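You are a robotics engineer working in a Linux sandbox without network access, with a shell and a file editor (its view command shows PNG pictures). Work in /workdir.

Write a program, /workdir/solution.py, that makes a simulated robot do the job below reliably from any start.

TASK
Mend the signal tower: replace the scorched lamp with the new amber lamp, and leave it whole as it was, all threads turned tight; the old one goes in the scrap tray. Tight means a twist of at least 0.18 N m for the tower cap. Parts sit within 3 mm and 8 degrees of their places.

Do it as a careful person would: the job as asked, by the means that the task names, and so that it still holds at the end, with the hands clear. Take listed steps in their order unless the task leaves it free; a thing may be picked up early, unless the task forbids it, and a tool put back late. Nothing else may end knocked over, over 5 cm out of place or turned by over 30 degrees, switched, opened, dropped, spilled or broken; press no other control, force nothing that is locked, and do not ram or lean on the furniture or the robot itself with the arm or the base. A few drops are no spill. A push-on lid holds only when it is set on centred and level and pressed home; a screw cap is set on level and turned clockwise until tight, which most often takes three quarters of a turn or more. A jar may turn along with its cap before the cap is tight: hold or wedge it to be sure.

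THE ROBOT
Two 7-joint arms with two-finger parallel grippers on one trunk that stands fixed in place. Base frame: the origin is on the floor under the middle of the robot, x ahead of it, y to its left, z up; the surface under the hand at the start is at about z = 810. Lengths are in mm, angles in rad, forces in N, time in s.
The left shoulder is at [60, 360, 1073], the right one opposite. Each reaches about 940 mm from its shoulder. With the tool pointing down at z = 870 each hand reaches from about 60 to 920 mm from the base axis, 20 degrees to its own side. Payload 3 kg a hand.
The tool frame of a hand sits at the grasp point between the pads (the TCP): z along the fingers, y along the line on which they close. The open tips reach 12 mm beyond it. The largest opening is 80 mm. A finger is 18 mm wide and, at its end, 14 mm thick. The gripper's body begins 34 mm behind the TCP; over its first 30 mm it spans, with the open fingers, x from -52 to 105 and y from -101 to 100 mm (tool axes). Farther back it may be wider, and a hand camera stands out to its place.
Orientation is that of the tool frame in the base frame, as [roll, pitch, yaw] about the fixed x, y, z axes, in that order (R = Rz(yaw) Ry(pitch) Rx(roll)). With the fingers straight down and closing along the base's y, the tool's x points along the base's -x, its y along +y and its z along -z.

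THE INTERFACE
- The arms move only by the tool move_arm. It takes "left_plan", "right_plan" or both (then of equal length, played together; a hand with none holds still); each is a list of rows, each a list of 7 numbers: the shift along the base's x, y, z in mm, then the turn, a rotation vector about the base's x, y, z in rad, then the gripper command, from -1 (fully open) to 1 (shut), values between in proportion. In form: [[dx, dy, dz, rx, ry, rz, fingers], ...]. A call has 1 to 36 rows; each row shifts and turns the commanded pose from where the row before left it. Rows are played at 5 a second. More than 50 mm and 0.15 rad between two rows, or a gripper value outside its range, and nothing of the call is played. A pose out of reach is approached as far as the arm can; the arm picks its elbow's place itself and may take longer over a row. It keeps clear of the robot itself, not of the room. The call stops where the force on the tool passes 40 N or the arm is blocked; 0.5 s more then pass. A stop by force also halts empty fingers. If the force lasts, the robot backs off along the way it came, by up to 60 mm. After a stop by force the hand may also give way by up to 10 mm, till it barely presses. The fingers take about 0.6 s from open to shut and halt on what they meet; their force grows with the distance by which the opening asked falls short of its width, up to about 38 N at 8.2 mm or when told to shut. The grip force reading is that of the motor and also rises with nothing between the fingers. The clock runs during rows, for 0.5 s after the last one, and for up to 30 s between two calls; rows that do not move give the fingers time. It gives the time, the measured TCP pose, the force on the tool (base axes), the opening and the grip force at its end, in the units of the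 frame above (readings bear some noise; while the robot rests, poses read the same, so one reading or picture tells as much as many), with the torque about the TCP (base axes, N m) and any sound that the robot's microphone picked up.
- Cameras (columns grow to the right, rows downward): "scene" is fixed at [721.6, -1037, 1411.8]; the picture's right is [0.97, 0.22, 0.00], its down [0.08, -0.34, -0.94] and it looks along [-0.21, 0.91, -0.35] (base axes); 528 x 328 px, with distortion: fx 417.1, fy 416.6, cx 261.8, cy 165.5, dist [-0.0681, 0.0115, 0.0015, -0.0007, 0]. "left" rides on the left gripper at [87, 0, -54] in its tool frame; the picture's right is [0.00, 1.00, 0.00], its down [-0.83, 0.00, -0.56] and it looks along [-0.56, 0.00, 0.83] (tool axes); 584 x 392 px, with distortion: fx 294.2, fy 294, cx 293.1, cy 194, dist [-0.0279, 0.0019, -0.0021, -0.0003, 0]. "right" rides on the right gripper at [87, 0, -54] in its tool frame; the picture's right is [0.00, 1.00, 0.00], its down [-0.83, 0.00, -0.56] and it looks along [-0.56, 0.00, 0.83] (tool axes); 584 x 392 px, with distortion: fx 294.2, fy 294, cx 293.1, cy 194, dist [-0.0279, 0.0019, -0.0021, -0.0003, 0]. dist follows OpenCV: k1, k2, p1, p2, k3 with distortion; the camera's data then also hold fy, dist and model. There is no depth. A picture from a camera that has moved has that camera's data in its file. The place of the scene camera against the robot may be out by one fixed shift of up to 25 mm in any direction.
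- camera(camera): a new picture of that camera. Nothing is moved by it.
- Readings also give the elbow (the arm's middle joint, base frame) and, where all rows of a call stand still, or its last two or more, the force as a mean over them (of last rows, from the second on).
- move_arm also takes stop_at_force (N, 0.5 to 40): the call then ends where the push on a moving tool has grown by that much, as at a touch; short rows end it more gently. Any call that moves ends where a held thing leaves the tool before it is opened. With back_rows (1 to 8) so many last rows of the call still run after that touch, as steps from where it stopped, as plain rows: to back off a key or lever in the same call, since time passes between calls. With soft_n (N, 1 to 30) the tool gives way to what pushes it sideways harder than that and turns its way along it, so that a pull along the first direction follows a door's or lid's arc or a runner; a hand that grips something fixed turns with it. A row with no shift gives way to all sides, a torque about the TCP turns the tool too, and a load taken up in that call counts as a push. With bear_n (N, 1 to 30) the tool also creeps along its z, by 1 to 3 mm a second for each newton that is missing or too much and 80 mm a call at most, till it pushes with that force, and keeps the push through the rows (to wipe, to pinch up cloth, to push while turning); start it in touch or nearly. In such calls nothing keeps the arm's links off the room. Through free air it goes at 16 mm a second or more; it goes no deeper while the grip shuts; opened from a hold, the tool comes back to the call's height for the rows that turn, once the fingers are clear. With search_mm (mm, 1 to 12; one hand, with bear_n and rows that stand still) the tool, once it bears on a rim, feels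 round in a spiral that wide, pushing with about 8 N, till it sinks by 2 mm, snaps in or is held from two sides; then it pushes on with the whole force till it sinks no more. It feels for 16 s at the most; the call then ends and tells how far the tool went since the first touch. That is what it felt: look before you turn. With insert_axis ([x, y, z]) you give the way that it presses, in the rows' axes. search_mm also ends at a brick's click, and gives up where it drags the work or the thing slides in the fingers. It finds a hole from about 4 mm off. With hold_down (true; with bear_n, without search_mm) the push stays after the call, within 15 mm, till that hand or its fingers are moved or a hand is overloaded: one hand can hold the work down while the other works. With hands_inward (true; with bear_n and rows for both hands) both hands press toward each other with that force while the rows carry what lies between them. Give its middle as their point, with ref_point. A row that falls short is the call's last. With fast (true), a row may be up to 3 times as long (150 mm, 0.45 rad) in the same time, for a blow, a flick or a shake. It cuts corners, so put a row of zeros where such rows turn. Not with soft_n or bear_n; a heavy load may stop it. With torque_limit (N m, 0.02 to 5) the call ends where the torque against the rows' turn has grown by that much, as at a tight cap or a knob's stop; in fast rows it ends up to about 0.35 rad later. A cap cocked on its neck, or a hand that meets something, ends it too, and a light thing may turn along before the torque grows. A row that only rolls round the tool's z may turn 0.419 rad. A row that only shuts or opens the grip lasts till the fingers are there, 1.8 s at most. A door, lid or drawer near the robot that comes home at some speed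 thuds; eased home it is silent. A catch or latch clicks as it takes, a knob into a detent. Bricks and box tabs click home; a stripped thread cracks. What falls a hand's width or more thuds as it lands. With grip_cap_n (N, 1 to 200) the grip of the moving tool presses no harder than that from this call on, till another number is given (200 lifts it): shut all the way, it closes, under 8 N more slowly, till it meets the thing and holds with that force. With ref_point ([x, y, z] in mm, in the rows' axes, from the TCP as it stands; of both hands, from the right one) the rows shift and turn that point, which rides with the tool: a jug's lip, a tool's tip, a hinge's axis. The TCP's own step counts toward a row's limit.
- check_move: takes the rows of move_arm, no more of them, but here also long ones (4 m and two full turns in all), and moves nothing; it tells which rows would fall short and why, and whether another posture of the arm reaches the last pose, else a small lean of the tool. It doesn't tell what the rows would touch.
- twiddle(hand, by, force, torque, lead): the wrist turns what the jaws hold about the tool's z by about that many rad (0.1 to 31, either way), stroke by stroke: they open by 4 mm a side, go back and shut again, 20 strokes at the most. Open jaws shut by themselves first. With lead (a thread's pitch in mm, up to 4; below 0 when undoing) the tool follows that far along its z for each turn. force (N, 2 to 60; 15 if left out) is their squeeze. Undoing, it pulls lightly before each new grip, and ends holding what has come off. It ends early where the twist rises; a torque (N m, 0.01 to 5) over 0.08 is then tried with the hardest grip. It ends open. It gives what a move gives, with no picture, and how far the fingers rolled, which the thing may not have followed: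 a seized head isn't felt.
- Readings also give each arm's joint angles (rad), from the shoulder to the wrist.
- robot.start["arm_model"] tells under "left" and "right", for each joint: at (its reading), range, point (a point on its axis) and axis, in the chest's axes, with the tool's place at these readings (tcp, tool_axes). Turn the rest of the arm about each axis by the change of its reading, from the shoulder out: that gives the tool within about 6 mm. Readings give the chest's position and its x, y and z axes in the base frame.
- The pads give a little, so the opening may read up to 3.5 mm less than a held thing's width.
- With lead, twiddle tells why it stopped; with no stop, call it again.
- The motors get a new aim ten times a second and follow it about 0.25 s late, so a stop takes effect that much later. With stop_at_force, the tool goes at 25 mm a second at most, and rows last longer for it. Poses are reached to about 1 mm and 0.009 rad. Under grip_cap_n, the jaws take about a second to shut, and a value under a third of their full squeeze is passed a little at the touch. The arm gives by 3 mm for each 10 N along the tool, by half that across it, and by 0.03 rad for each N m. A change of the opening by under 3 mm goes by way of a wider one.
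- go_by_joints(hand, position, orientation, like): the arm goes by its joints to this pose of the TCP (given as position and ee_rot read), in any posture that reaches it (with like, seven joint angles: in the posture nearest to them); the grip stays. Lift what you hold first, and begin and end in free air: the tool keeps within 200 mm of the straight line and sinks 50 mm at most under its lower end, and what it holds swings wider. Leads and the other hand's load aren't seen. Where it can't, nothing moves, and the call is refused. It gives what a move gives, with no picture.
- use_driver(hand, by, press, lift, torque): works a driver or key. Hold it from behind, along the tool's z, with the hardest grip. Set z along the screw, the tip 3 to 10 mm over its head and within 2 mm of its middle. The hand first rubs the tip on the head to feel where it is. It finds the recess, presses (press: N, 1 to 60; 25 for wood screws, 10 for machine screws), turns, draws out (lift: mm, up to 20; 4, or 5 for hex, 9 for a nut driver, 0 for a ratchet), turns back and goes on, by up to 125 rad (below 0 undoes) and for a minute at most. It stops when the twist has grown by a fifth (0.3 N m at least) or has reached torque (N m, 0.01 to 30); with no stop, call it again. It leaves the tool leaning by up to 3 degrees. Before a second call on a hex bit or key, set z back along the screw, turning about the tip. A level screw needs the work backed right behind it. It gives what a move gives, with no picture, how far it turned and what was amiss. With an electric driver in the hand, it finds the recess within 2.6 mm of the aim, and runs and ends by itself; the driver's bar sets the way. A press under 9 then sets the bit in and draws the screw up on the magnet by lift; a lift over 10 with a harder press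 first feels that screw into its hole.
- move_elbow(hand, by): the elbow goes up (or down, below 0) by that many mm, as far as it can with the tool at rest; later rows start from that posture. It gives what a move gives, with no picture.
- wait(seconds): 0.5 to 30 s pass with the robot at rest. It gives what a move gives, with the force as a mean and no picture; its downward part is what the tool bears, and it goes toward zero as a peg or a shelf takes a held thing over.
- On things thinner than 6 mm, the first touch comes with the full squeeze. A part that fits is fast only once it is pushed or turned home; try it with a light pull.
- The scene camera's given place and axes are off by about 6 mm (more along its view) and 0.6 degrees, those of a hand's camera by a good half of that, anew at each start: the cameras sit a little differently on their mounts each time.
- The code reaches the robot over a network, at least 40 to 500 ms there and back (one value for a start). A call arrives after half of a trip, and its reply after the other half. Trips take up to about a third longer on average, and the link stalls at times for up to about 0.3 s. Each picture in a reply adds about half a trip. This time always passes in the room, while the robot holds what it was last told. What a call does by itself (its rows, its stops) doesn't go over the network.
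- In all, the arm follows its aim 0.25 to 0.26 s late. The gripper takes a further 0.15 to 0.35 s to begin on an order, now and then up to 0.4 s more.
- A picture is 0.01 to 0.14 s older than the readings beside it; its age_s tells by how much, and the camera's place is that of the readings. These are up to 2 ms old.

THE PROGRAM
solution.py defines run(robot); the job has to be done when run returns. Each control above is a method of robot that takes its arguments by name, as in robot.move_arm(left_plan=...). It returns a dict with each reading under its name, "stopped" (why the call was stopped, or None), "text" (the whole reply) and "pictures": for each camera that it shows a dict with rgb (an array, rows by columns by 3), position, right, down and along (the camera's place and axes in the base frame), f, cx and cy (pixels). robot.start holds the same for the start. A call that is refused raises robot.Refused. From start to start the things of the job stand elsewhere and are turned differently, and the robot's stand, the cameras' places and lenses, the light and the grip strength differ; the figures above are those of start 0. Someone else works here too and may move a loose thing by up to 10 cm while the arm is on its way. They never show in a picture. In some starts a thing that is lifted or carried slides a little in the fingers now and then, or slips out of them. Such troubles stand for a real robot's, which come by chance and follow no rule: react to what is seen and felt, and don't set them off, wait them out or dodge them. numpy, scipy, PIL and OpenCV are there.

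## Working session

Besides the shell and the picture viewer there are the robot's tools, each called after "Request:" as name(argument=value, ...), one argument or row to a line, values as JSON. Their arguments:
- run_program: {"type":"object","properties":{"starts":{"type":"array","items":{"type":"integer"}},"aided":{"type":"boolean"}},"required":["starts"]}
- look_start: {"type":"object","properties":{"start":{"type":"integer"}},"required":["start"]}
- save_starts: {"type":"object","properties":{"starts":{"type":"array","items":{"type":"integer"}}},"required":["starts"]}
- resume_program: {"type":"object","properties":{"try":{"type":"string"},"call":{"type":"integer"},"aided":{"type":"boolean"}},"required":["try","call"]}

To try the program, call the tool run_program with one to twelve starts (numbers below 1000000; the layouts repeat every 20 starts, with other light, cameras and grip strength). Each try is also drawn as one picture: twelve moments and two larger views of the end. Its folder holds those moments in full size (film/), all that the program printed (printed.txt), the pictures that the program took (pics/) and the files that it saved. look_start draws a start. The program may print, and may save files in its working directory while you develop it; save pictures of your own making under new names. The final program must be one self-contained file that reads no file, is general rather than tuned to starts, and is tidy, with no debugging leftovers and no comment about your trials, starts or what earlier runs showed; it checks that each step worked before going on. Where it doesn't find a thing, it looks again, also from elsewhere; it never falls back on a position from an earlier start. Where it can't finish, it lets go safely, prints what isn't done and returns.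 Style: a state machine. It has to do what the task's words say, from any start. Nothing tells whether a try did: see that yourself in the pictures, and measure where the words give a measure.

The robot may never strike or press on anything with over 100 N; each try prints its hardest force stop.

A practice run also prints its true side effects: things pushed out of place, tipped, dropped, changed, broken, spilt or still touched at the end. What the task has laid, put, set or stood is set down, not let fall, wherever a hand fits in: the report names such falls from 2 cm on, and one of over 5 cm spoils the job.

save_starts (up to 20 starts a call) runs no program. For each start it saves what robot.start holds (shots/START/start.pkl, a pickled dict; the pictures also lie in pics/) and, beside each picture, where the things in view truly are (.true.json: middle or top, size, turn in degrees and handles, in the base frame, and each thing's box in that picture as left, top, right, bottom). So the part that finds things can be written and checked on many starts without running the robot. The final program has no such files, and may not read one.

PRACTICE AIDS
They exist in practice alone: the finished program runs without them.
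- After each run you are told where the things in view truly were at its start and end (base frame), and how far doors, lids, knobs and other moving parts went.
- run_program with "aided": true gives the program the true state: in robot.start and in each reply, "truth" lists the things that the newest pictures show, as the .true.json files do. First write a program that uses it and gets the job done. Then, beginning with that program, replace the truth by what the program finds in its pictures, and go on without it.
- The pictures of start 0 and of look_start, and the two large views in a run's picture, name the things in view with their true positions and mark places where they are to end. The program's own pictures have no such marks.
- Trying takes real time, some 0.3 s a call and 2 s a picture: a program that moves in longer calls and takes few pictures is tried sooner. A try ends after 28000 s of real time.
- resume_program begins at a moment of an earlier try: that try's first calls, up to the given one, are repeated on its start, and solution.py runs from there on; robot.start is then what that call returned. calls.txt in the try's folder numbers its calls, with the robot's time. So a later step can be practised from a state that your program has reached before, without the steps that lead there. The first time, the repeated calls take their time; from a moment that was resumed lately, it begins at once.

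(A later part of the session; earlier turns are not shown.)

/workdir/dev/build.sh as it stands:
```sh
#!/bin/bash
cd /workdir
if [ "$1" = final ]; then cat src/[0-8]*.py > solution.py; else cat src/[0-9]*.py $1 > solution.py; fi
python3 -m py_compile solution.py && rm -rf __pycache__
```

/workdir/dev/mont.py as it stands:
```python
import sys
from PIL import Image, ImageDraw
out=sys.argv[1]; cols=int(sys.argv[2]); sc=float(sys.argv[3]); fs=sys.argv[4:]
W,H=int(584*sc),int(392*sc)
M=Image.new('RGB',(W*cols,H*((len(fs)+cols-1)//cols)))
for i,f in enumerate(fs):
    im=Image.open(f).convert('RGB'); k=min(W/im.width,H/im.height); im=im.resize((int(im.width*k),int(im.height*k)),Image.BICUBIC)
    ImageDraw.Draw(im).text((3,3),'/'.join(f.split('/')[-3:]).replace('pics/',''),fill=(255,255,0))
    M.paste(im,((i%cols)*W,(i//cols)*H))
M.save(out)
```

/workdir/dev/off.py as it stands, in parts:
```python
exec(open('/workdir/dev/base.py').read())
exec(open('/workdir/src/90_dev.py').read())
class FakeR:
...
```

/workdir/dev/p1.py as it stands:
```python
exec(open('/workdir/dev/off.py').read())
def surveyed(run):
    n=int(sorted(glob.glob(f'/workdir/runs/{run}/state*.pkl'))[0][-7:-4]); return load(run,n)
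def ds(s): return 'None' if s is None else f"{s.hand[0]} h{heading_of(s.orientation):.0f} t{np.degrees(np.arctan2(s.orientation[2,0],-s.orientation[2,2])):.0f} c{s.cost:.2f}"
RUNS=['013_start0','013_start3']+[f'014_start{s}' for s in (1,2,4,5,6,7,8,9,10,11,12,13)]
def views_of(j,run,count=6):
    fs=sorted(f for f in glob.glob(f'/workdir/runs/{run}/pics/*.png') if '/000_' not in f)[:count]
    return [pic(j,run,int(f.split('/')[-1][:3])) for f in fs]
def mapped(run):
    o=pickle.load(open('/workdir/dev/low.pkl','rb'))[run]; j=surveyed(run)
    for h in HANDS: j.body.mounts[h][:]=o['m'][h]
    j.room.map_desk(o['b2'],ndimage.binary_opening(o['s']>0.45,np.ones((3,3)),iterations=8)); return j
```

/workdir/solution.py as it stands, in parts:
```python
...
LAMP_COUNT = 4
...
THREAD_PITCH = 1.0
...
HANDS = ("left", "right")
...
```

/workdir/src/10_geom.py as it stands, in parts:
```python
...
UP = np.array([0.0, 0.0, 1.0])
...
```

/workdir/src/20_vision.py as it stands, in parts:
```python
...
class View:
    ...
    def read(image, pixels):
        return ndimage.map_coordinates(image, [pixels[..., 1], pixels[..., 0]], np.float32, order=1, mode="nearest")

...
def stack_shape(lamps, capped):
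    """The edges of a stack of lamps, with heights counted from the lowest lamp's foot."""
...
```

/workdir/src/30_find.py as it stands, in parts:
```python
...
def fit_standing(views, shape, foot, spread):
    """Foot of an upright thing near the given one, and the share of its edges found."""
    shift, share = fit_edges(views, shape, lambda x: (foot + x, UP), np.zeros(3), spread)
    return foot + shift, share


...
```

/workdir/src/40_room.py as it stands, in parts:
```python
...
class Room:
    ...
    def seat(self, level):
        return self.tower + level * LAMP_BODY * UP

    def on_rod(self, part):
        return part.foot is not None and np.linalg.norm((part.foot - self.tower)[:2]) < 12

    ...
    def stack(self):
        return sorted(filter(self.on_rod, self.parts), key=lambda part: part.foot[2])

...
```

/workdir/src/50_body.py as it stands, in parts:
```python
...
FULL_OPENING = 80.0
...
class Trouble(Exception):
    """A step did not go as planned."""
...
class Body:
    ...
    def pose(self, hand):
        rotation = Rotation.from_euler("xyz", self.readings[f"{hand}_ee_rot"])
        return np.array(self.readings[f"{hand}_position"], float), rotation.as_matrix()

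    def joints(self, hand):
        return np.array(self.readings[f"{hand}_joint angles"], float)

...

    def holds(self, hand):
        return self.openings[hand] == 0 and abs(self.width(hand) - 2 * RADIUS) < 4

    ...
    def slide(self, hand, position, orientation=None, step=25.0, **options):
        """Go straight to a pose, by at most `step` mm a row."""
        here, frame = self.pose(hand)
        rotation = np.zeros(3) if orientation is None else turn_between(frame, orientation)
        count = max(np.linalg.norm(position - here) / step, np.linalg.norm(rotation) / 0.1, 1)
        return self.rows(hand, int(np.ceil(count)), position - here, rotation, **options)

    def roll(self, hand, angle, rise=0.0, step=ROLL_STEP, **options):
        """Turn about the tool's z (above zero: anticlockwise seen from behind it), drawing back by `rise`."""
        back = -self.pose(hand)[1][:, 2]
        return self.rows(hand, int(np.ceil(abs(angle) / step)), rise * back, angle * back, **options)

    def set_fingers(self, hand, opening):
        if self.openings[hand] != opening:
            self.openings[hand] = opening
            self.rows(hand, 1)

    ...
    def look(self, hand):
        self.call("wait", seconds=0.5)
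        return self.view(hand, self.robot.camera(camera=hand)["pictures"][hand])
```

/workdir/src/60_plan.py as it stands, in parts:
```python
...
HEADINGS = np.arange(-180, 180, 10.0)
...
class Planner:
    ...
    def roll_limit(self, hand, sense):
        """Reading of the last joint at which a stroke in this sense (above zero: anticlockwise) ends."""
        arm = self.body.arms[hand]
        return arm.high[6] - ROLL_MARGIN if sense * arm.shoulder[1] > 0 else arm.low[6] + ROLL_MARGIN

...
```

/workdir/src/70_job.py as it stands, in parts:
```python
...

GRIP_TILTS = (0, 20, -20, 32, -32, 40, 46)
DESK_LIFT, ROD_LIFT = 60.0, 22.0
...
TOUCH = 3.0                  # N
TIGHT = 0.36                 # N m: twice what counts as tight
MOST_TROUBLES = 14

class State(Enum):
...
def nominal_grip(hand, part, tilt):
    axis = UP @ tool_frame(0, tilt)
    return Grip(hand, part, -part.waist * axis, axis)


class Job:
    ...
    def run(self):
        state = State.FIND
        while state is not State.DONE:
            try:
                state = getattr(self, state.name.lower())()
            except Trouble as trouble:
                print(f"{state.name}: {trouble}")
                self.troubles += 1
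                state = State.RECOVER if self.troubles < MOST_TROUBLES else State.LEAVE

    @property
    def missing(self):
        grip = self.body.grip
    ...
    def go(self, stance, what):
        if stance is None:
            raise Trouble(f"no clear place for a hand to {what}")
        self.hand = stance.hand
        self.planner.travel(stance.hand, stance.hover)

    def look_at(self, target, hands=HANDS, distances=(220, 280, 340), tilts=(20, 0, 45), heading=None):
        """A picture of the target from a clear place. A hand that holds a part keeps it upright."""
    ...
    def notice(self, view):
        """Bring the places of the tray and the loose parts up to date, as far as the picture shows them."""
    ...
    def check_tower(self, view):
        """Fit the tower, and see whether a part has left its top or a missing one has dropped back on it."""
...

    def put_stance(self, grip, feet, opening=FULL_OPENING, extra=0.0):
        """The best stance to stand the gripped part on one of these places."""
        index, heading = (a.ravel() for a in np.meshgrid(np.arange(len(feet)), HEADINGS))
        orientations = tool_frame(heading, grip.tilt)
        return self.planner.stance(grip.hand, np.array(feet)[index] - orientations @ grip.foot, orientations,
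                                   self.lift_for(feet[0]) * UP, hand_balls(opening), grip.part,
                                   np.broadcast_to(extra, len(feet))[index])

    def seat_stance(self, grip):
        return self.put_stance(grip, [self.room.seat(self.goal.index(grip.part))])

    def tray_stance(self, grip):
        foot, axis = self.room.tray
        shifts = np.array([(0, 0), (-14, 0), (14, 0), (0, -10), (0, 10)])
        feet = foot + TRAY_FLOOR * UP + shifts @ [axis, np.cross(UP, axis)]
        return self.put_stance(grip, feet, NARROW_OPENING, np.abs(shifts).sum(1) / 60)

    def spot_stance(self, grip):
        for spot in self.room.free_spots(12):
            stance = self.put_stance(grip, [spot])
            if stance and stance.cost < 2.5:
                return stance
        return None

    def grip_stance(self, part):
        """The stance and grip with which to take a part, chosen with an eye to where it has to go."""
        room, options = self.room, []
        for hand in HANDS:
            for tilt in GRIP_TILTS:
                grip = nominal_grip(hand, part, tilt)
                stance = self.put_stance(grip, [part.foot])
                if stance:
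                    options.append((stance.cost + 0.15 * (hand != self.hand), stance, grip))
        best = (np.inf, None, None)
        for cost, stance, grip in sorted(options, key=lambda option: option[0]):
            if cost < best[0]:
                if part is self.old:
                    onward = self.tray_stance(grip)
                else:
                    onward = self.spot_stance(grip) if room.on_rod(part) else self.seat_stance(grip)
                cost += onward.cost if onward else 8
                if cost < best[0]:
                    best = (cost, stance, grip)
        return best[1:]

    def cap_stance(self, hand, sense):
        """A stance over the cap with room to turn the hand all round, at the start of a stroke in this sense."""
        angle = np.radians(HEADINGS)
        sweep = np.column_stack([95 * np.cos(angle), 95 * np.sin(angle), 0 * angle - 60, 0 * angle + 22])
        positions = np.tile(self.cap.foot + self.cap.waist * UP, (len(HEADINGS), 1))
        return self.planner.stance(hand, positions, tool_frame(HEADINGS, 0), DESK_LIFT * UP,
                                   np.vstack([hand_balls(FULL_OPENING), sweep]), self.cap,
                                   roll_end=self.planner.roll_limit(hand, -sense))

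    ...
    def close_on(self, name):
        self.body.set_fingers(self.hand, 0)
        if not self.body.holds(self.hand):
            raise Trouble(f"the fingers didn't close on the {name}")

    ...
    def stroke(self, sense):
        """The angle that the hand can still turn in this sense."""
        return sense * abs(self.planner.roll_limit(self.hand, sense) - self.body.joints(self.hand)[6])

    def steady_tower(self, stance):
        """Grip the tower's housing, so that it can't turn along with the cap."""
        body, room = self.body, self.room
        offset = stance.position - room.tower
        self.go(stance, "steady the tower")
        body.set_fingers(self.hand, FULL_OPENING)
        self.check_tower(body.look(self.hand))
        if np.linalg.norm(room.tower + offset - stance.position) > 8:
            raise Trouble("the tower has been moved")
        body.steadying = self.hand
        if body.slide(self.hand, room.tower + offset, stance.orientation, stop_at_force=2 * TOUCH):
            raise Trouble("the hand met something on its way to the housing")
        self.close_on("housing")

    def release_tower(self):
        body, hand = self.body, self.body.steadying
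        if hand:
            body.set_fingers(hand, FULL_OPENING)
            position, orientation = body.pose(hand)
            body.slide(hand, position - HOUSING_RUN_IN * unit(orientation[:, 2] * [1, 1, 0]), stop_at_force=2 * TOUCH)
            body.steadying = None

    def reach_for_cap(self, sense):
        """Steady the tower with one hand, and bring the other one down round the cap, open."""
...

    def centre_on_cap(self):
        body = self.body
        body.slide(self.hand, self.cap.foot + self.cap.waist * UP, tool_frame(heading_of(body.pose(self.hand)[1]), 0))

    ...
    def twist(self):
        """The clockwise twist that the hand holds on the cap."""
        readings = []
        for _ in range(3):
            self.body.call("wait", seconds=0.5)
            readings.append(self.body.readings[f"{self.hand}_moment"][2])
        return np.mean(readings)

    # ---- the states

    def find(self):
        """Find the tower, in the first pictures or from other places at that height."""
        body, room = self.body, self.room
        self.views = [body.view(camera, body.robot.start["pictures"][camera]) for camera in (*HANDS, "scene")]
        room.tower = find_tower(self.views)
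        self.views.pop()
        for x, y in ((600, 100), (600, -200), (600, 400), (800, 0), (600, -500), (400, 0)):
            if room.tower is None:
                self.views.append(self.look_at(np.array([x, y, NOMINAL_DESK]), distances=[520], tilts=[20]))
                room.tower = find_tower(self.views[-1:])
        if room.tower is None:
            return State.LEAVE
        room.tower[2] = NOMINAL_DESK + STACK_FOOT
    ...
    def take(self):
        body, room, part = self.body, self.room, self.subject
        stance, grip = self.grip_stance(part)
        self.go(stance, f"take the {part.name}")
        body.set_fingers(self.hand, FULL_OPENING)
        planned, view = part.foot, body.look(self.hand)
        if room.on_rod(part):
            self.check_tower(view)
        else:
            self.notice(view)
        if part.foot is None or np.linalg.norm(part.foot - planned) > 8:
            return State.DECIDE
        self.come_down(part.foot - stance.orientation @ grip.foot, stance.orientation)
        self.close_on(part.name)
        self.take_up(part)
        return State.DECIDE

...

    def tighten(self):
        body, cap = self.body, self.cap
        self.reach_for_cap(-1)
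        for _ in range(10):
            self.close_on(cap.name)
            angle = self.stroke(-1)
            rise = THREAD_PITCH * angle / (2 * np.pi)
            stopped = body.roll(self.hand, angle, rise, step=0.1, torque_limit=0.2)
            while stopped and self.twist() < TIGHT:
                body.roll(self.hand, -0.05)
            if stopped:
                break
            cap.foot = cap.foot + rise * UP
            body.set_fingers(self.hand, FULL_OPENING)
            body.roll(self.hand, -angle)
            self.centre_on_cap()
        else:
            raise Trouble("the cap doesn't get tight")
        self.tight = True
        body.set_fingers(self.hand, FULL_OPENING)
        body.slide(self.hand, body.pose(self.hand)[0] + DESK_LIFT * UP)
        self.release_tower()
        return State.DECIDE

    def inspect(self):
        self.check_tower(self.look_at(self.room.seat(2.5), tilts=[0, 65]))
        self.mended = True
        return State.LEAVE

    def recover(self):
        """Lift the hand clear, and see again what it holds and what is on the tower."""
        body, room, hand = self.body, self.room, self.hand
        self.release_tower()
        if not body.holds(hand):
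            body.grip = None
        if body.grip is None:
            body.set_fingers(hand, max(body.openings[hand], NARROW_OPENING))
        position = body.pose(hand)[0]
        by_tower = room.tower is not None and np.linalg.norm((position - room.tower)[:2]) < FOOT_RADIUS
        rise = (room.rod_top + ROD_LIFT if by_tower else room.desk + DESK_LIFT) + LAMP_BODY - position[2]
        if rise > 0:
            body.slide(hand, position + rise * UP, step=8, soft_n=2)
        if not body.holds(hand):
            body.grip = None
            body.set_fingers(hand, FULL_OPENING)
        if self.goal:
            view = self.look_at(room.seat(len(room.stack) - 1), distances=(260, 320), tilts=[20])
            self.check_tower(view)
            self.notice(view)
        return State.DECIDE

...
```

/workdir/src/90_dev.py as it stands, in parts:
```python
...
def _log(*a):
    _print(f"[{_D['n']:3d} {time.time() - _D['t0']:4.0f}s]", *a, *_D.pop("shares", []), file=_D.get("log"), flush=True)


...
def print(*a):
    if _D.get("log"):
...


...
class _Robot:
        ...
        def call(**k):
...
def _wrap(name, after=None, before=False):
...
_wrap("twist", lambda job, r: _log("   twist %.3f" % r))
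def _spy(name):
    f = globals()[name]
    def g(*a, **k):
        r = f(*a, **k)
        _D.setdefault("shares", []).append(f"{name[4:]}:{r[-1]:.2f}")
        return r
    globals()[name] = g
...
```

```bash
cd /workdir; python3 - <<'EOF'
p='src/70_job.py'; s=open(p).read()
def rep(a,b,n=1):
    global s
    assert s.count(a)>=1,(a,s.count(a))
    s=s.replace(a,b)
rep("GRIP_TILTS = (0, 20, -20, 32, -32, 40, 46)","GRIP_TILTS = ((0, 20, -20, 32, -32, 40, 46), (5, -5, 10, -10, 15, -15, 26, -26, 52))")
rep("TIGHT = 0.36                 # N m: twice what counts as tight","TIGHT = 0.3                  # N m: well over what counts as tight")
rep('''    def put_stance(self, grip, feet, opening=FULL_OPENING, extra=0.0):
        """The best stance to stand the gripped part on one of these places."""
        index, heading = (a.ravel() for a in np.meshgrid(np.arange(len(feet)), HEADINGS))
''','''    def put_stance(self, grip, feet, opening=FULL_OPENING, extra=0.0, headings=HEADINGS):
        """The best stance to stand the gripped part on one of these places."""
        index, heading = (a.ravel() for a in np.meshgrid(np.arange(len(feet)), headings))
''')
a=s.index('    def grip_stance'); b=s.index('    def cap_stance')
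s=s[:a]+'''    def onward_cost(self, grip):
        """How well a part that is held so can be brought to where it has to go."""
        if grip.part is self.old:
            stance = self.tray_stance(grip)
        else:
            stance = self.spot_stance(grip) if self.room.on_rod(grip.part) else self.seat_stance(grip)
        return stance.cost if stance else REGRIP_COST

    def grip_stance(self, part):
        """The stance and grip with which to take a part; in a tight place the search is a finer one."""
        best = (np.inf, None, None)
        for tilts, headings in zip(GRIP_TILTS, (HEADINGS, np.arange(-180, 180, 5.0))):
            grips = [nominal_grip(hand, part, tilt) for hand in HANDS for tilt in tilts]
            options = [(self.put_stance(grip, [part.foot], headings=headings), grip) for grip in grips]
            for stance, grip in sorted(filter(all, options), key=lambda option: option[0].cost):
                cost = stance.cost + 0.15 * (grip.hand != self.hand)
                cost += self.onward_cost(grip) if cost < best[0] else 0
                if cost < best[0]:
                    best = (cost, stance, grip)
            if best[1] and best[1].cost < 1.5:
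                break
        return best[1:]

'''+s[b:]
rep("MOST_TROUBLES = 14","REGRIP_COST = 4.0\nMOST_TROUBLES = 14")
rep('''        return sense * abs(self.planner.roll_limit(self.hand, sense) - self.body.joints(self.hand)[6])
''','''        side = np.sign(self.body.arms[self.hand].shoulder[1])
        return side * (self.planner.roll_limit(self.hand, sense) - self.body.joints(self.hand)[6])
''')
rep('''    def centre_on_cap(self):
        body = self.body
        body.slide(''','''    def regrip_cap(self, sense):
        """Let go of the cap, turn back for another stroke in this sense, and centre the hand on it again."""
        body = self.body
        body.set_fingers(self.hand, FULL_OPENING)
        body.roll(self.hand, self.stroke(-sense))
        body.slide(''')
rep('''            body.set_fingers(self.hand, FULL_OPENING)
            body.roll(self.hand, -angle)
            self.centre_on_cap()
        raise Trouble("the cap doesn't come off")''','''            self.regrip_cap(1)
        raise Trouble("the cap doesn't come off")''')
rep('''        for _ in range(3):
            self.body.call("wait", seconds=0.5)
            readings.append(self.body.readings[f"{self.hand}_moment"][2])
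        return np.mean(readings)
''','''        for _ in range(3):
            self.body.call("wait", seconds=0.5)
            readings.append(self.body.moment(self.hand)[2])
        return np.mean(readings)

    def screw_down(self):
        """One clockwise stroke, which goes on in small steps once the cap resists. Returns whether it got tight."""
        body, hand, cap = self.body, self.hand, self.cap
        angle = self.stroke(-1)
        stopped = body.roll(hand, angle, THREAD_PITCH * angle / (2 * np.pi), step=0.1, torque_limit=0.2)
        cap.foot = cap.foot + THREAD_PITCH * (angle - self.stroke(-1)) / (2 * np.pi) * UP
        for _ in range(12 if stopped else 0):
            if self.stroke(-1) > 0.2:
                break
            body.roll(hand, -0.07)
            if body.moment(hand)[2] > TIGHT and self.twist() > TIGHT:
                return True
        return False
''')
a=s.index('    def tighten'); b=s.index('    def inspect')
s=s[:a]+'''    def tighten(self):
        body = self.body
        self.reach_for_cap(-1)
        for _ in range(9):
            self.close_on(self.cap.name)
            self.tight = self.screw_down()
            if self.tight:
                body.set_fingers(self.hand, FULL_OPENING)
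                body.slide(self.hand, body.pose(self.hand)[0] + DESK_LIFT * UP, stop_at_force=2 * TOUCH)
                self.release_tower()
                return State.DECIDE
            self.regrip_cap(-1)
        raise Trouble("the cap doesn't get tight")

'''+s[b:]
rep("self.look_at(self.room.seat(2.5), tilts=[0, 65])","self.look_at(self.room.seat(2.5), tilts=[65, 50])")
rep("distances=(260, 320), tilts=[20])","distances=(260, 320), tilts=(50, 0))")
rep('''            self.check_tower(view)
            self.notice(view)
        return State.DECIDE

    def leave''','''            self.check_tower(view)
            self.notice(view)
        return State.DECIDE

    def leave''')
rep('''                state = State.RECOVER if self.troubles < MOST_TROUBLES else State.LEAVE
''','''                state = State.RECOVER if self.troubles < MOST_TROUBLES else State.LEAVE
                if self.troubles > MOST_TROUBLES + 2:
                    state = State.DONE
''')
open(p,'w').write(s)
p='src/50_body.py'; s=open(p).read()
rep('''    def holds(self''','''    def moment(self, hand):
        return self.readings[f"{hand}_moment"]

    def holds(self''')
open(p,'w').write(s)
p='src/90_dev.py'; s=open(p).read()
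rep('''def _spy(name):''','''_wrap("lower", lambda job, r: _log("   gap %.1f" % r))
def _spy(name):''')
open(p,'w').write(s)
EOF
cat > dev/t3.py <<'EOF'
exec(open('/workdir/dev/p1.py').read())
for run in ['014_start5','014_start6','014_start12']:
    j=mapped(run); r=j.room; P=j.planner
    for p in r.stack[2:]: p.foot=None
    t=time.time(); st,g=j.grip_stance(j.new)
    print(run,(j.new.foot-r.tower)[:2],ds(st),g and ds(j.seat_stance(g)),g and ds(j.spot_stance(g)),'%.0fs'%(time.time()-t))
EOF
python3 dev/t3.py; grep -n "roll_limit" -A4 src/60_plan.py | head -8
```

```text
[0] 014_start5 [94.4 28.8] l h-15 t10 c1.98 None l h110 t10 c0.25 7s
[0] 014_start6 [77.2 59.4] l h-180 t-10 c1.84 None l h120 t-10 c0.25 8s
[0] 014_start12 [ 66. -71.] r h100 t40 c1.40 r h20 t40 c0.72 r h-10 t40 c0.44 5s
103:    def roll_limit(self, hand, sense):
104-        """Reading of the last joint at which a stroke in this sense (above zero: anticlockwise) ends."""
105-        arm = self.body.arms[hand]
106-        return arm.high[6] - ROLL_MARGIN if sense * arm.shoulder[1] > 0 else arm.low[6] + ROLL_MARGIN
107-
```

```bash
cd /workdir; dev/build.sh
```

```text
(no output)
```

Request:
run_program(
  starts=[1,3,5,6],
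  aided=true,
)

```text
start 1: the program ran to its end; ended at 242 s after 128 calls; force stops 0; side effects: none; picture: runs/015_start1/film.png
truly, at the start (base frame, mm): blue lamp middle [730.0, 30.0, 916.0], turned -90.0 degrees; green lamp middle [730.0, 30.0, 954.0], turned -90.0 degrees; amber lamp middle [790.0, 134.0, 831.0], turned -175.0 degrees; red lamp middle [730.0, 30.0, 1030.0], turned -90.0 degrees; tower cap middle [730.0, 30.0, 1059.0], turned -90.0 degrees; scorched lamp middle [730.0, 30.0, 992.0], turned -90.0 degrees; scrap tray top [750.0, -200.0, 814.0], turned -93.0 degrees; near mouse wheel middle [950.0, 164.0, 1142.0], turned to 0.0 degrees (shut 0.0, open 360.0); near computer button middle [908.0, 158.0, 1048.0], slid to -0.0 (shut 0.0, open 2.0); near mouse middle [968.0, 187.0, 1137.0], turned -128.0 degrees
truly, at the end (base frame, mm): blue lamp middle [730.0, 30.0, 916.0], turned -90.0 degrees; green lamp middle [730.0, 30.0, 954.0], turned -90.0 degrees; amber lamp middle [790.0, 134.0, 831.0], turned -175.0 degrees; red lamp middle [730.0, 30.0, 1030.0], turned -90.0 degrees; tower cap middle [730.0, 30.0, 1059.0], turned -90.0 degrees; scorched lamp middle [730.0, 30.0, 992.0], turned -90.0 degrees; scrap tray top [750.0, -200.0, 814.0], turned -93.0 degrees
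truly, parts that move: near mouse wheel turns from 0 (shut) to 360 (open) degrees: 0 at the start, 0 to 0 on the way, 0 at the end; near computer button slides from 0 (shut) to 2 (open) mm: -0 at the start, -0 to -0 on the way, -0 at the end; stabiliser button slides from 0 (shut) to 2 (open) mm: -0 at the start, -0 to -0 on the way, -0 at the end
[34] UNSCREW: the tower doesn't look as it should
[41] UNSCREW: the tower doesn't look as it should
[48] UNSCREW: the tower doesn't look as it should
[55] UNSCREW: the tower doesn't look as it should
[62] UNSCREW: the tower doesn't look as it should
[69] UNSCREW: the tower doesn't look as it should
[76] UNSCREW: the tower doesn't look as it should
[83] UNSCREW: the tower doesn't look as it should
[90] UNSCREW: the tower doesn't look as it should
[97] UNSCREW: the tower doesn't look as it should
[104] UNSCREW: the tower doesn't look as it should
[111] UNSCREW: the tower doesn't look as it should
[118] UNSCREW: the tower doesn't look as it should
[125] UNSCREW: the tower doesn't look as it should
[128] END mended False troubles 14 t real 252

start 3: the program ran to its end; ended at 262 s after 127 calls; force stops 0; side effects: none; picture: runs/015_start3/film.png
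truly, at the start (base frame, mm): blue lamp middle [630.0, 130.0, 916.0], turned -90.0 degrees; green lamp middle [630.0, 130.0, 954.0], turned -90.0 degrees; amber lamp middle [539.0, 103.0, 831.0], turned -102.0 degrees; red lamp middle [630.0, 130.0, 1030.0], turned -90.0 degrees; tower cap middle [630.0, 130.0, 1059.0], turned -90.0 degrees; scorched lamp middle [630.0, 130.0, 992.0], turned -90.0 degrees; scrap tray top [650.0, -100.0, 814.0], turned -93.0 degrees; near mouse wheel middle [850.0, 264.0, 1142.0], turned to 0.0 degrees (shut 0.0, open 360.0); near mouse middle [868.0, 287.0, 1137.0], turned -128.0 degrees; near computer button middle [808.0, 258.0, 1048.0], slid to -0.0 (shut 0.0, open 2.0); scrap tray middle [650.0, -100.0, 825.0], turned -93.0 degrees
truly, at the end (base frame, mm): blue lamp middle [630.0, 130.0, 916.0], turned -90.0 degrees; green lamp middle [630.0, 130.0, 954.0], turned -90.0 degrees; amber lamp middle [539.0, 103.0, 831.0], turned -102.0 degrees; red lamp middle [630.0, 130.0, 1030.0], turned -90.0 degrees; tower cap middle [630.0, 130.0, 1059.0], turned -90.0 degrees; scorched lamp middle [630.0, 130.0, 992.0], turned -90.0 degrees; scrap tray top [650.0, -100.0, 814.0], turned -93.0 degrees
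truly, parts that move: near mouse wheel turns from 0 (shut) to 360 (open) degrees: 0 at the start, 0 to 0 on the way, 0 at the end; near computer button slides from 0 (shut) to 2 (open) mm: -0 at the start, -0 to -0 on the way, -0 at the end; stabiliser button slides from 0 (shut) to 2 (open) mm: -0 at the start, -0 to -0 on the way, -0 at the end
[33] UNSCREW: the tower doesn't look as it should
[40] UNSCREW: the tower doesn't look as it should
[47] UNSCREW: the tower doesn't look as it should
[54] UNSCREW: the tower doesn't look as it should
[61] UNSCREW: the tower doesn't look as it should
[68] UNSCREW: the tower doesn't look as it should
[75] UNSCREW: the tower doesn't look as it should
[82] UNSCREW: the tower doesn't look as it should
[89] UNSCREW: the tower doesn't look as it should
[96] UNSCREW: the tower doesn't look as it should
[103] UNSCREW: the tower doesn't look as it should
[110] UNSCREW: the tower doesn't look as it should
[117] UNSCREW: the tower doesn't look as it should
[124] UNSCREW: the tower doesn't look as it should
[127] END mended False troubles 14 t real 269

start 5: the program ran to its end; ended at 257 s after 123 calls; force stops 0; side effects: none; picture: runs/015_start5/film.png
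truly, at the start (base frame, mm): blue lamp middle [630.0, 80.0, 916.0], turned -90.0 degrees; green lamp middle [630.0, 80.0, 954.0], turned -90.0 degrees; amber lamp middle [724.0, 109.0, 831.0], turned -74.0 degrees; red lamp middle [630.0, 80.0, 1030.0], turned -90.0 degrees; tower cap middle [630.0, 80.0, 1059.0], turned -90.0 degrees; scorched lamp middle [630.0, 80.0, 992.0], turned -90.0 degrees; scrap tray top [650.0, -150.0, 814.0], turned -93.0 degrees; scrap tray middle [650.0, -150.0, 825.0], turned -93.0 degrees; near mouse wheel middle [850.0, 214.0, 1142.0], turned to 0.0 degrees (shut 0.0, open 360.0)
truly, at the end (base frame, mm): blue lamp middle [630.0, 80.0, 916.0], turned -90.0 degrees; green lamp middle [630.0, 80.0, 954.0], turned -90.0 degrees; amber lamp middle [724.0, 109.0, 831.0], turned -74.0 degrees; red lamp middle [630.0, 80.0, 1030.0], turned -90.0 degrees; tower cap middle [630.0, 80.0, 1059.0], turned -90.0 degrees; scorched lamp middle [630.0, 80.0, 992.0], turned -90.0 degrees; scrap tray top [650.0, -150.0, 814.0], turned -93.0 degrees
truly, parts that move: near mouse wheel turns from 0 (shut) to 360 (open) degrees: 0 at the start, 0 to 0 on the way, 0 at the end; near computer button slides from 0 (shut) to 2 (open) mm: -0 at the start, -0 to -0 on the way, -0 at the end; stabiliser button slides from 0 (shut) to 2 (open) mm: -0 at the start, -0 to -0 on the way, -0 at the end
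[29] UNSCREW: the tower doesn't look as it should
[36] UNSCREW: the tower doesn't look as it should
[43] UNSCREW: the tower doesn't look as it should
[50] UNSCREW: the tower doesn't look as it should
[57] UNSCREW: the tower doesn't look as it should
[64] UNSCREW: the tower doesn't look as it should
[71] UNSCREW: the tower doesn't look as it should
[78] UNSCREW: the tower doesn't look as it should
[85] UNSCREW: the tower doesn't look as it should
[92] UNSCREW: the tower doesn't look as it should
[99] UNSCREW: the tower doesn't look as it should
[106] UNSCREW: the tower doesn't look as it should
[113] UNSCREW: the tower doesn't look as it should
[120] UNSCREW: the tower doesn't look as it should
[123] END mended False troubles 14 t real 262

start 6: the program ran to its end; ended at 251 s after 129 calls; force stops 0; side effects: none; picture: runs/015_start6/film.png
truly, at the start (base frame, mm): blue lamp middle [730.0, 30.0, 916.0], turned -90.0 degrees; green lamp middle [730.0, 30.0, 954.0], turned -90.0 degrees; amber lamp middle [807.0, 89.0, 831.0], turned 66.0 degrees; red lamp middle [730.0, 30.0, 1030.0], turned -90.0 degrees; tower cap middle [730.0, 30.0, 1059.0], turned -90.0 degrees; scorched lamp middle [730.0, 30.0, 992.0], turned -90.0 degrees; scrap tray top [750.0, -200.0, 814.0], turned -93.0 degrees
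truly, at the end (base frame, mm): blue lamp middle [730.0, 30.0, 916.0], turned -90.0 degrees; green lamp middle [730.0, 30.0, 954.0], turned -90.0 degrees; amber lamp middle [807.0, 89.0, 831.0], turned 66.0 degrees; red lamp middle [730.0, 30.0, 1030.0], turned -90.0 degrees; tower cap middle [730.0, 30.0, 1059.0], turned -90.0 degrees; scorched lamp middle [730.0, 30.0, 992.0], turned -90.0 degrees; scrap tray top [750.0, -200.0, 814.0], turned -93.0 degrees
truly, parts that move: near computer button slides from 0 (shut) to 2 (open) mm: -0 at the start, -0 to -0 on the way, -0 at the end; near mouse wheel turns from 0 (shut) to 360 (open) degrees: 0 at the start, 0 to 0 on the way, 0 at the end; stabiliser button slides from 0 (shut) to 2 (open) mm: -0 at the start, -0 to -0 on the way, -0 at the end
[34] UNSCREW: the tower doesn't look as it should
[41] UNSCREW: the tower doesn't look as it should
[48] UNSCREW: the tower doesn't look as it should
[55] UNSCREW: the tower doesn't look as it should
[62] UNSCREW: the tower doesn't look as it should
[69] UNSCREW: the tower doesn't look as it should
[76] UNSCREW: the tower doesn't look as it should
[83] UNSCREW: the tower doesn't look as it should
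[90] UNSCREW: the tower doesn't look as it should
[97] UNSCREW: the tower doesn't look as it should
[104] UNSCREW: the tower doesn't look as it should
[111] UNSCREW: the tower doesn't look as it should
[118] UNSCREW: the tower doesn't look as it should
[125] UNSCREW: the tower doesn't look as it should
[129] END mended False troubles 14 t real 256
```

```bash
cd /workdir; grep -v "  J \|  C \| parts: " runs/015_start3/log.txt | cut -c1-190 | head -24; python3 dev/mont.py dev/m.png 2 1 runs/015_start3/pics/033_*.png runs/015_start1/pics/034_*.png
```

```text
[  0    0s] FIND 
[  0    5s] SURVEY  standing:0.90
[  0    9s]   go look from right h140 t0 cost 1.41
[  4   17s]   go look from right h-100 t0 cost 1.25
[  7   22s]   go look from right h0 t65 cost 0.94
[ 12   28s]   go look from left h-140 t0 cost 0.83
[ 18   36s]   go look from left h100 t0 cost 0.76
[ 21   41s]   go look from left h0 t50 cost 1.08
[ 25   70s]    tower [629.8 129.4 895.4] [-0.2 -0.6  0.9]
[ 25   70s]    mounts {'left': [-0.3, -1.8, -5.0, -2.3, -0.3, -2.4], 'right': [-1.3, 1.0, -4.7, 1.0, -1.9, -3.0]} ['blue lamp', 'green lamp', 'new lamp', 'red lamp', 'cap']
[ 25   70s] UNSCREW 
[ 25   74s]   go steady the tower right h-30 t83 cost 1.80
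[ 33   91s] !! UNSCREW: the tower doesn't look as it should standing:0.84 standing:0.84
[ 33   91s] RECOVER 
[ 34   92s]   M r 4 [ 0.   0.  24.8] r0.00 -> [548.4, 176.4, 908.1] F [1.1, 0.1, 0.1] Mz 0.01 w 80.3 soft_n=2 
[ 34   93s]   go look from right h0 t50 cost 1.00
[ 37   97s]    tower [630.1 129.3 895.4] [ 0.1 -0.7  0.9] standing:0.89 standing:0.60
[ 37   98s] UNSCREW 
[ 37  100s]   go steady the tower right h-30 t83 cost 1.75
[ 40  105s] !! UNSCREW: the tower doesn't look as it should standing:0.89 standing:0.89
[ 40  105s] RECOVER 
[ 41  106s]   M r 4 [ 0.   0.  25.2] r0.00 -> [548.9, 176.3, 908.9] F [1.1, -0.2, -1.2] Mz 0.0 w 80.3 soft_n=2 
[ 41  107s]   go look from right h0 t50 cost 1.00
[ 44  111s]    tower [630.3 129.4 895.4] [ 0.3 -0.6  0.9] standing:0.90 standing:0.61Traceback (most recent call last):
  File "/workdir/dev/mont.py", line 7, in <module>
    im=Image.open(f).convert('RGB'); k=min(W/im.width,H/im.height); im=im.resize((int(im.width*k),int(im.height*k)),Image.BICUBIC)
       ~~~~~~~~~~^^^
    fp = builtins.open(filename, "rb")
FileNotFoundError: [Errno 2] No such file or directory: 'runs/015_start3/pics/033_*.png'
```

View /workdir/dev/m.png

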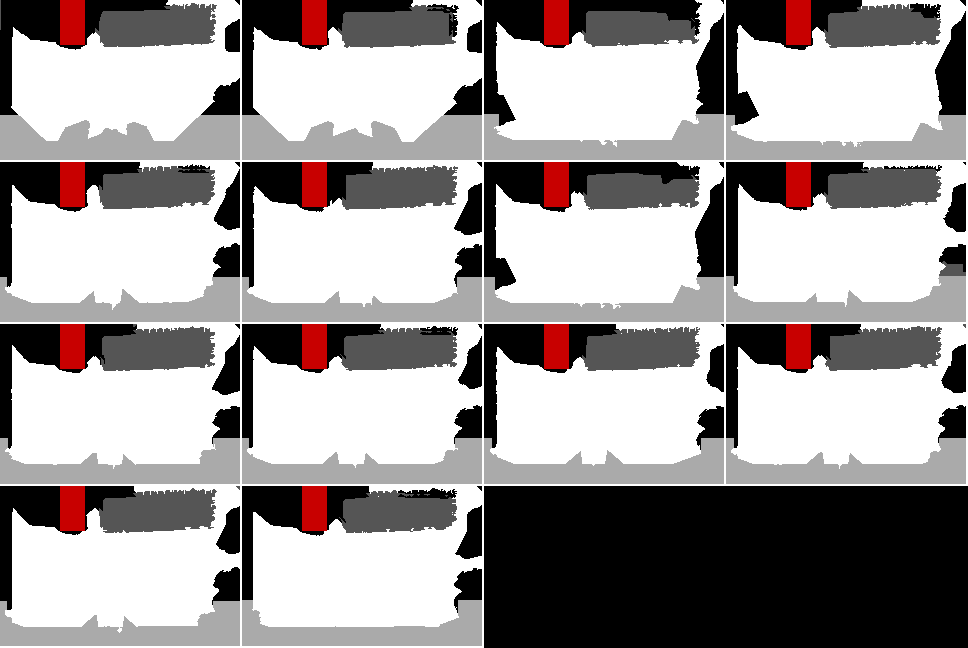

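```bash
cd /workdir; python3 dev/mont.py dev/m.png 2 1 $(ls runs/015_start3/pics/*.png | sed -n 10p) $(ls runs/015_start1/pics/*.png | sed -n 10p)
```

```text
(no output)
```

View /workdir/dev/m.png

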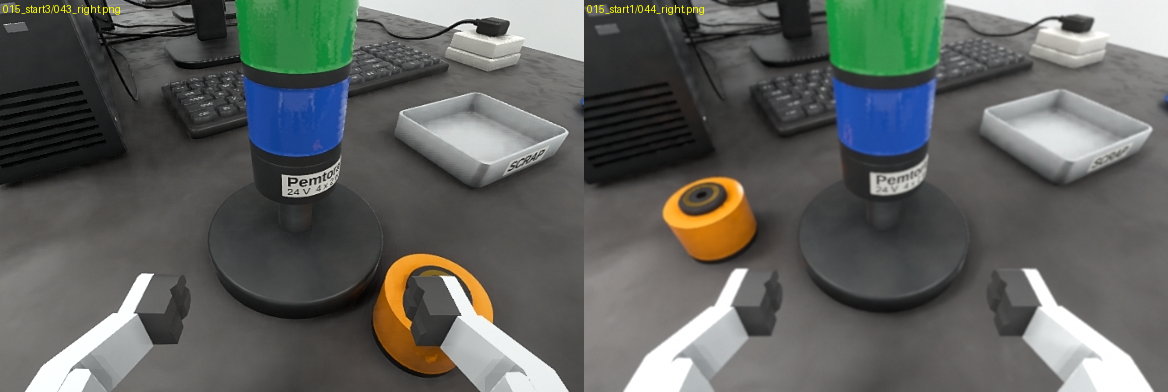

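```bash
cd /workdir; python3 - <<'EOF'
p='src/70_job.py'; s=open(p).read()
def rep(a,b,n=1):
    global s
    assert s.count(a)>=1,(a,s.count(a))
    s=s.replace(a,b)
rep('''        offset = stance.position - room.tower
        self.go(stance, "steady the tower")
        body.set_fingers(self.hand, FULL_OPENING)
        self.check_tower(body.look(self.hand))
        if np.linalg.norm(room.tower + offset - stance.position) > 8:
            raise Trouble("the tower has been moved")
        body.steadying = self.hand
        if body.slide(self.hand, room.tower + offset, stance.orientation, stop_at_force=2 * TOUCH):
''','''        self.go(stance, "steady the tower")
        body.set_fingers(self.hand, FULL_OPENING)
        foot, share = fit_standing([body.look(self.hand)], stack_shape(LAMP_COUNT, True), room.tower, [5, 5, 0.01])
        if share < 0.5 or np.linalg.norm(foot - room.tower) > 8:
            raise Trouble("the tower isn't where it was")
        body.steadying = self.hand
        if body.slide(self.hand, stance.position + foot - room.tower, stance.orientation, stop_at_force=2 * TOUCH):
''')
open(p,'w').write(s)
EOF
dev/build.sh
```

```text
(no output)
```

Request:
run_program(
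  starts=[1,3,5,6],
  aided=true,
)

```text
start 1: the program ran to its end; ended at 695 s after 303 calls; force stops 0; side effects: none; picture: runs/016_start1/film.png
truly, at the start (base frame, mm): blue lamp middle [730.0, 30.0, 916.0], turned -90.0 degrees; green lamp middle [730.0, 30.0, 954.0], turned -90.0 degrees; amber lamp middle [790.0, 134.0, 831.0], turned -175.0 degrees; red lamp middle [730.0, 30.0, 1030.0], turned -90.0 degrees; tower cap middle [730.0, 30.0, 1059.0], turned -90.0 degrees; scorched lamp middle [730.0, 30.0, 992.0], turned -90.0 degrees; scrap tray top [750.0, -200.0, 814.0], turned -93.0 degrees; near mouse wheel middle [950.0, 164.0, 1142.0], turned to 0.0 degrees (shut 0.0, open 360.0); near computer button middle [908.0, 158.0, 1048.0], slid to -0.0 (shut 0.0, open 2.0); near mouse middle [968.0, 187.0, 1137.0], turned -128.0 degrees
truly, at the end (base frame, mm): blue lamp middle [725.0, 36.0, 916.0], turned -69.0 degrees; green lamp middle [725.0, 36.0, 954.0], turned -69.0 degrees; amber lamp middle [725.0, 36.0, 992.0], turned 143.0 degrees; red lamp middle [724.0, 36.0, 1030.0], turned -79.0 degrees; tower cap middle [725.0, 36.0, 1059.0], turned -92.0 degrees; scorched lamp middle [740.0, -199.0, 835.0], turned -68.0 degrees; scrap tray top [750.0, -200.0, 814.0], turned -93.0 degrees
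truly, parts that move: near mouse wheel turns from 0 (shut) to 360 (open) degrees: 0 at the start, 0 to 0 on the way, 0 at the end; near computer button slides from 0 (shut) to 2 (open) mm: -0 at the start, -0 to -0 on the way, -0 at the end; stabiliser button slides from 0 (shut) to 2 (open) mm: -0 at the start, -0 to -0 on the way, -0 at the end; near monitor button slides from 0 (shut) to 2 (open) mm: -0 at the start, -0 to -0 on the way, -0 at the end; near monitor turns from 0 (shut) to 15 (open) degrees: -0 at the start, -0 to -0 on the way, -0 at the end
[77] UNSCREW: the cap didn't come up with the hand
[110] PARK: no clear way for the right arm
[303] END mended True troubles 2 t real 1035

start 3: the program ran to its end; ended at 659 s after 286 calls; force stops 0; side effects: none; picture: runs/016_start3/film.png
truly, at the start (base frame, mm): blue lamp middle [630.0, 130.0, 916.0], turned -90.0 degrees; green lamp middle [630.0, 130.0, 954.0], turned -90.0 degrees; amber lamp middle [539.0, 103.0, 831.0], turned -102.0 degrees; red lamp middle [630.0, 130.0, 1030.0], turned -90.0 degrees; tower cap middle [630.0, 130.0, 1059.0], turned -90.0 degrees; scorched lamp middle [630.0, 130.0, 992.0], turned -90.0 degrees; scrap tray top [650.0, -100.0, 814.0], turned -93.0 degrees; near mouse wheel middle [850.0, 264.0, 1142.0], turned to 0.0 degrees (shut 0.0, open 360.0); near mouse middle [868.0, 287.0, 1137.0], turned -128.0 degrees; near computer button middle [808.0, 258.0, 1048.0], slid to -0.0 (shut 0.0, open 2.0); scrap tray middle [650.0, -100.0, 825.0], turned -93.0 degrees
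truly, at the end (base frame, mm): blue lamp middle [627.0, 128.0, 916.0], turned -94.0 degrees; green lamp middle [627.0, 128.0, 954.0], turned -94.0 degrees; amber lamp middle [627.0, 128.0, 992.0], turned -45.0 degrees; red lamp middle [627.0, 128.0, 1030.0], turned 145.0 degrees; tower cap middle [627.0, 128.0, 1059.0], turned 116.0 degrees; scorched lamp middle [640.0, -101.0, 835.0], turned -171.0 degrees; scrap tray top [650.0, -100.0, 814.0], turned -93.0 degrees
truly, parts that move: near mouse wheel turns from 0 (shut) to 360 (open) degrees: 0 at the start, 0 to 0 on the way, 0 at the end; near computer button slides from 0 (shut) to 2 (open) mm: -0 at the start, -0 to -0 on the way, -0 at the end; stabiliser button slides from 0 (shut) to 2 (open) mm: -0 at the start, -0 to -0 on the way, -0 at the end; near monitor turns from 0 (shut) to 15 (open) degrees: -0 at the start, -0 to -0 on the way, -0 at the end
[75] PARK: no clear way for the right arm
[286] END mended True troubles 1 t real 980

start 5: the program ran to its end; ended at 773 s after 288 calls; force stops 0; side effects: none; picture: runs/016_start5/film.png
truly, at the start (base frame, mm): blue lamp middle [630.0, 80.0, 916.0], turned -90.0 degrees; green lamp middle [630.0, 80.0, 954.0], turned -90.0 degrees; amber lamp middle [724.0, 109.0, 831.0], turned -74.0 degrees; red lamp middle [630.0, 80.0, 1030.0], turned -90.0 degrees; tower cap middle [630.0, 80.0, 1059.0], turned -90.0 degrees; scorched lamp middle [630.0, 80.0, 992.0], turned -90.0 degrees; scrap tray top [650.0, -150.0, 814.0], turned -93.0 degrees; scrap tray middle [650.0, -150.0, 825.0], turned -93.0 degrees; near mouse wheel middle [850.0, 214.0, 1142.0], turned to 0.0 degrees (shut 0.0, open 360.0)
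truly, at the end (base frame, mm): blue lamp middle [631.0, 80.0, 916.0], turned -90.0 degrees; green lamp middle [631.0, 80.0, 954.0], turned -90.0 degrees; amber lamp middle [631.0, 80.0, 992.0], turned -56.0 degrees; red lamp middle [631.0, 80.0, 1030.0], turned -80.0 degrees; tower cap middle [630.0, 80.0, 1059.0], turned -37.0 degrees; scorched lamp middle [651.0, -151.0, 835.0], turned 49.0 degrees; scrap tray top [650.0, -150.0, 814.0], turned -93.0 degrees
truly, parts that move: near mouse wheel turns from 0 (shut) to 360 (open) degrees: 0 at the start, 0 to 0 on the way, 0 at the end; near computer button slides from 0 (shut) to 2 (open) mm: -0 at the start, -0 to -0 on the way, -0 at the end; stabiliser button slides from 0 (shut) to 2 (open) mm: -0 at the start, -0 to -0 on the way, -0 at the end; near monitor turns from 0 (shut) to 15 (open) degrees: -0 at the start, -0 to -0 on the way, -0 at the end
[72] PARK: no clear way for the left arm
[73] RECOVER: no clear way for the left arm
[74] RECOVER: no clear way for the left arm
[74] RECOVER: no clear way for the left arm
[74] RECOVER: no clear way for the left arm
[74] RECOVER: no clear way for the left arm
[74] RECOVER: no clear way for the left arm
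[273] INSPECT: no clear way for the right arm
[288] END mended True troubles 8 t real 1313

start 6: the program ran to its end; ended at 673 s after 301 calls; force stops 0; side effects: none; picture: runs/016_start6/film.png
truly, at the start (base frame, mm): blue lamp middle [730.0, 30.0, 916.0], turned -90.0 degrees; green lamp middle [730.0, 30.0, 954.0], turned -90.0 degrees; amber lamp middle [807.0, 89.0, 831.0], turned 66.0 degrees; red lamp middle [730.0, 30.0, 1030.0], turned -90.0 degrees; tower cap middle [730.0, 30.0, 1059.0], turned -90.0 degrees; scorched lamp middle [730.0, 30.0, 992.0], turned -90.0 degrees; scrap tray top [750.0, -200.0, 814.0], turned -93.0 degrees
truly, at the end (base frame, mm): blue lamp middle [727.0, 30.0, 916.0], turned -94.0 degrees; green lamp middle [727.0, 30.0, 954.0], turned -94.0 degrees; amber lamp middle [727.0, 31.0, 992.0], turned 75.0 degrees; red lamp middle [727.0, 30.0, 1030.0], turned -94.0 degrees; tower cap middle [728.0, 30.0, 1059.0], turned -1.0 degrees; scorched lamp middle [741.0, -201.0, 835.0], turned -93.0 degrees; scrap tray top [750.0, -200.0, 814.0], turned -93.0 degrees
truly, parts that move: near computer button slides from 0 (shut) to 2 (open) mm: -0 at the start, -0 to -0 on the way, -0 at the end; near mouse wheel turns from 0 (shut) to 360 (open) degrees: 0 at the start, 0 to 0 on the way, 0 at the end; stabiliser button slides from 0 (shut) to 2 (open) mm: -0 at the start, -0 to -0 on the way, -0 at the end
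[77] PARK: no clear way for the right arm
[203] TAKE: the cap didn't come up with the hand
[301] END mended True troubles 2 t real 980
```

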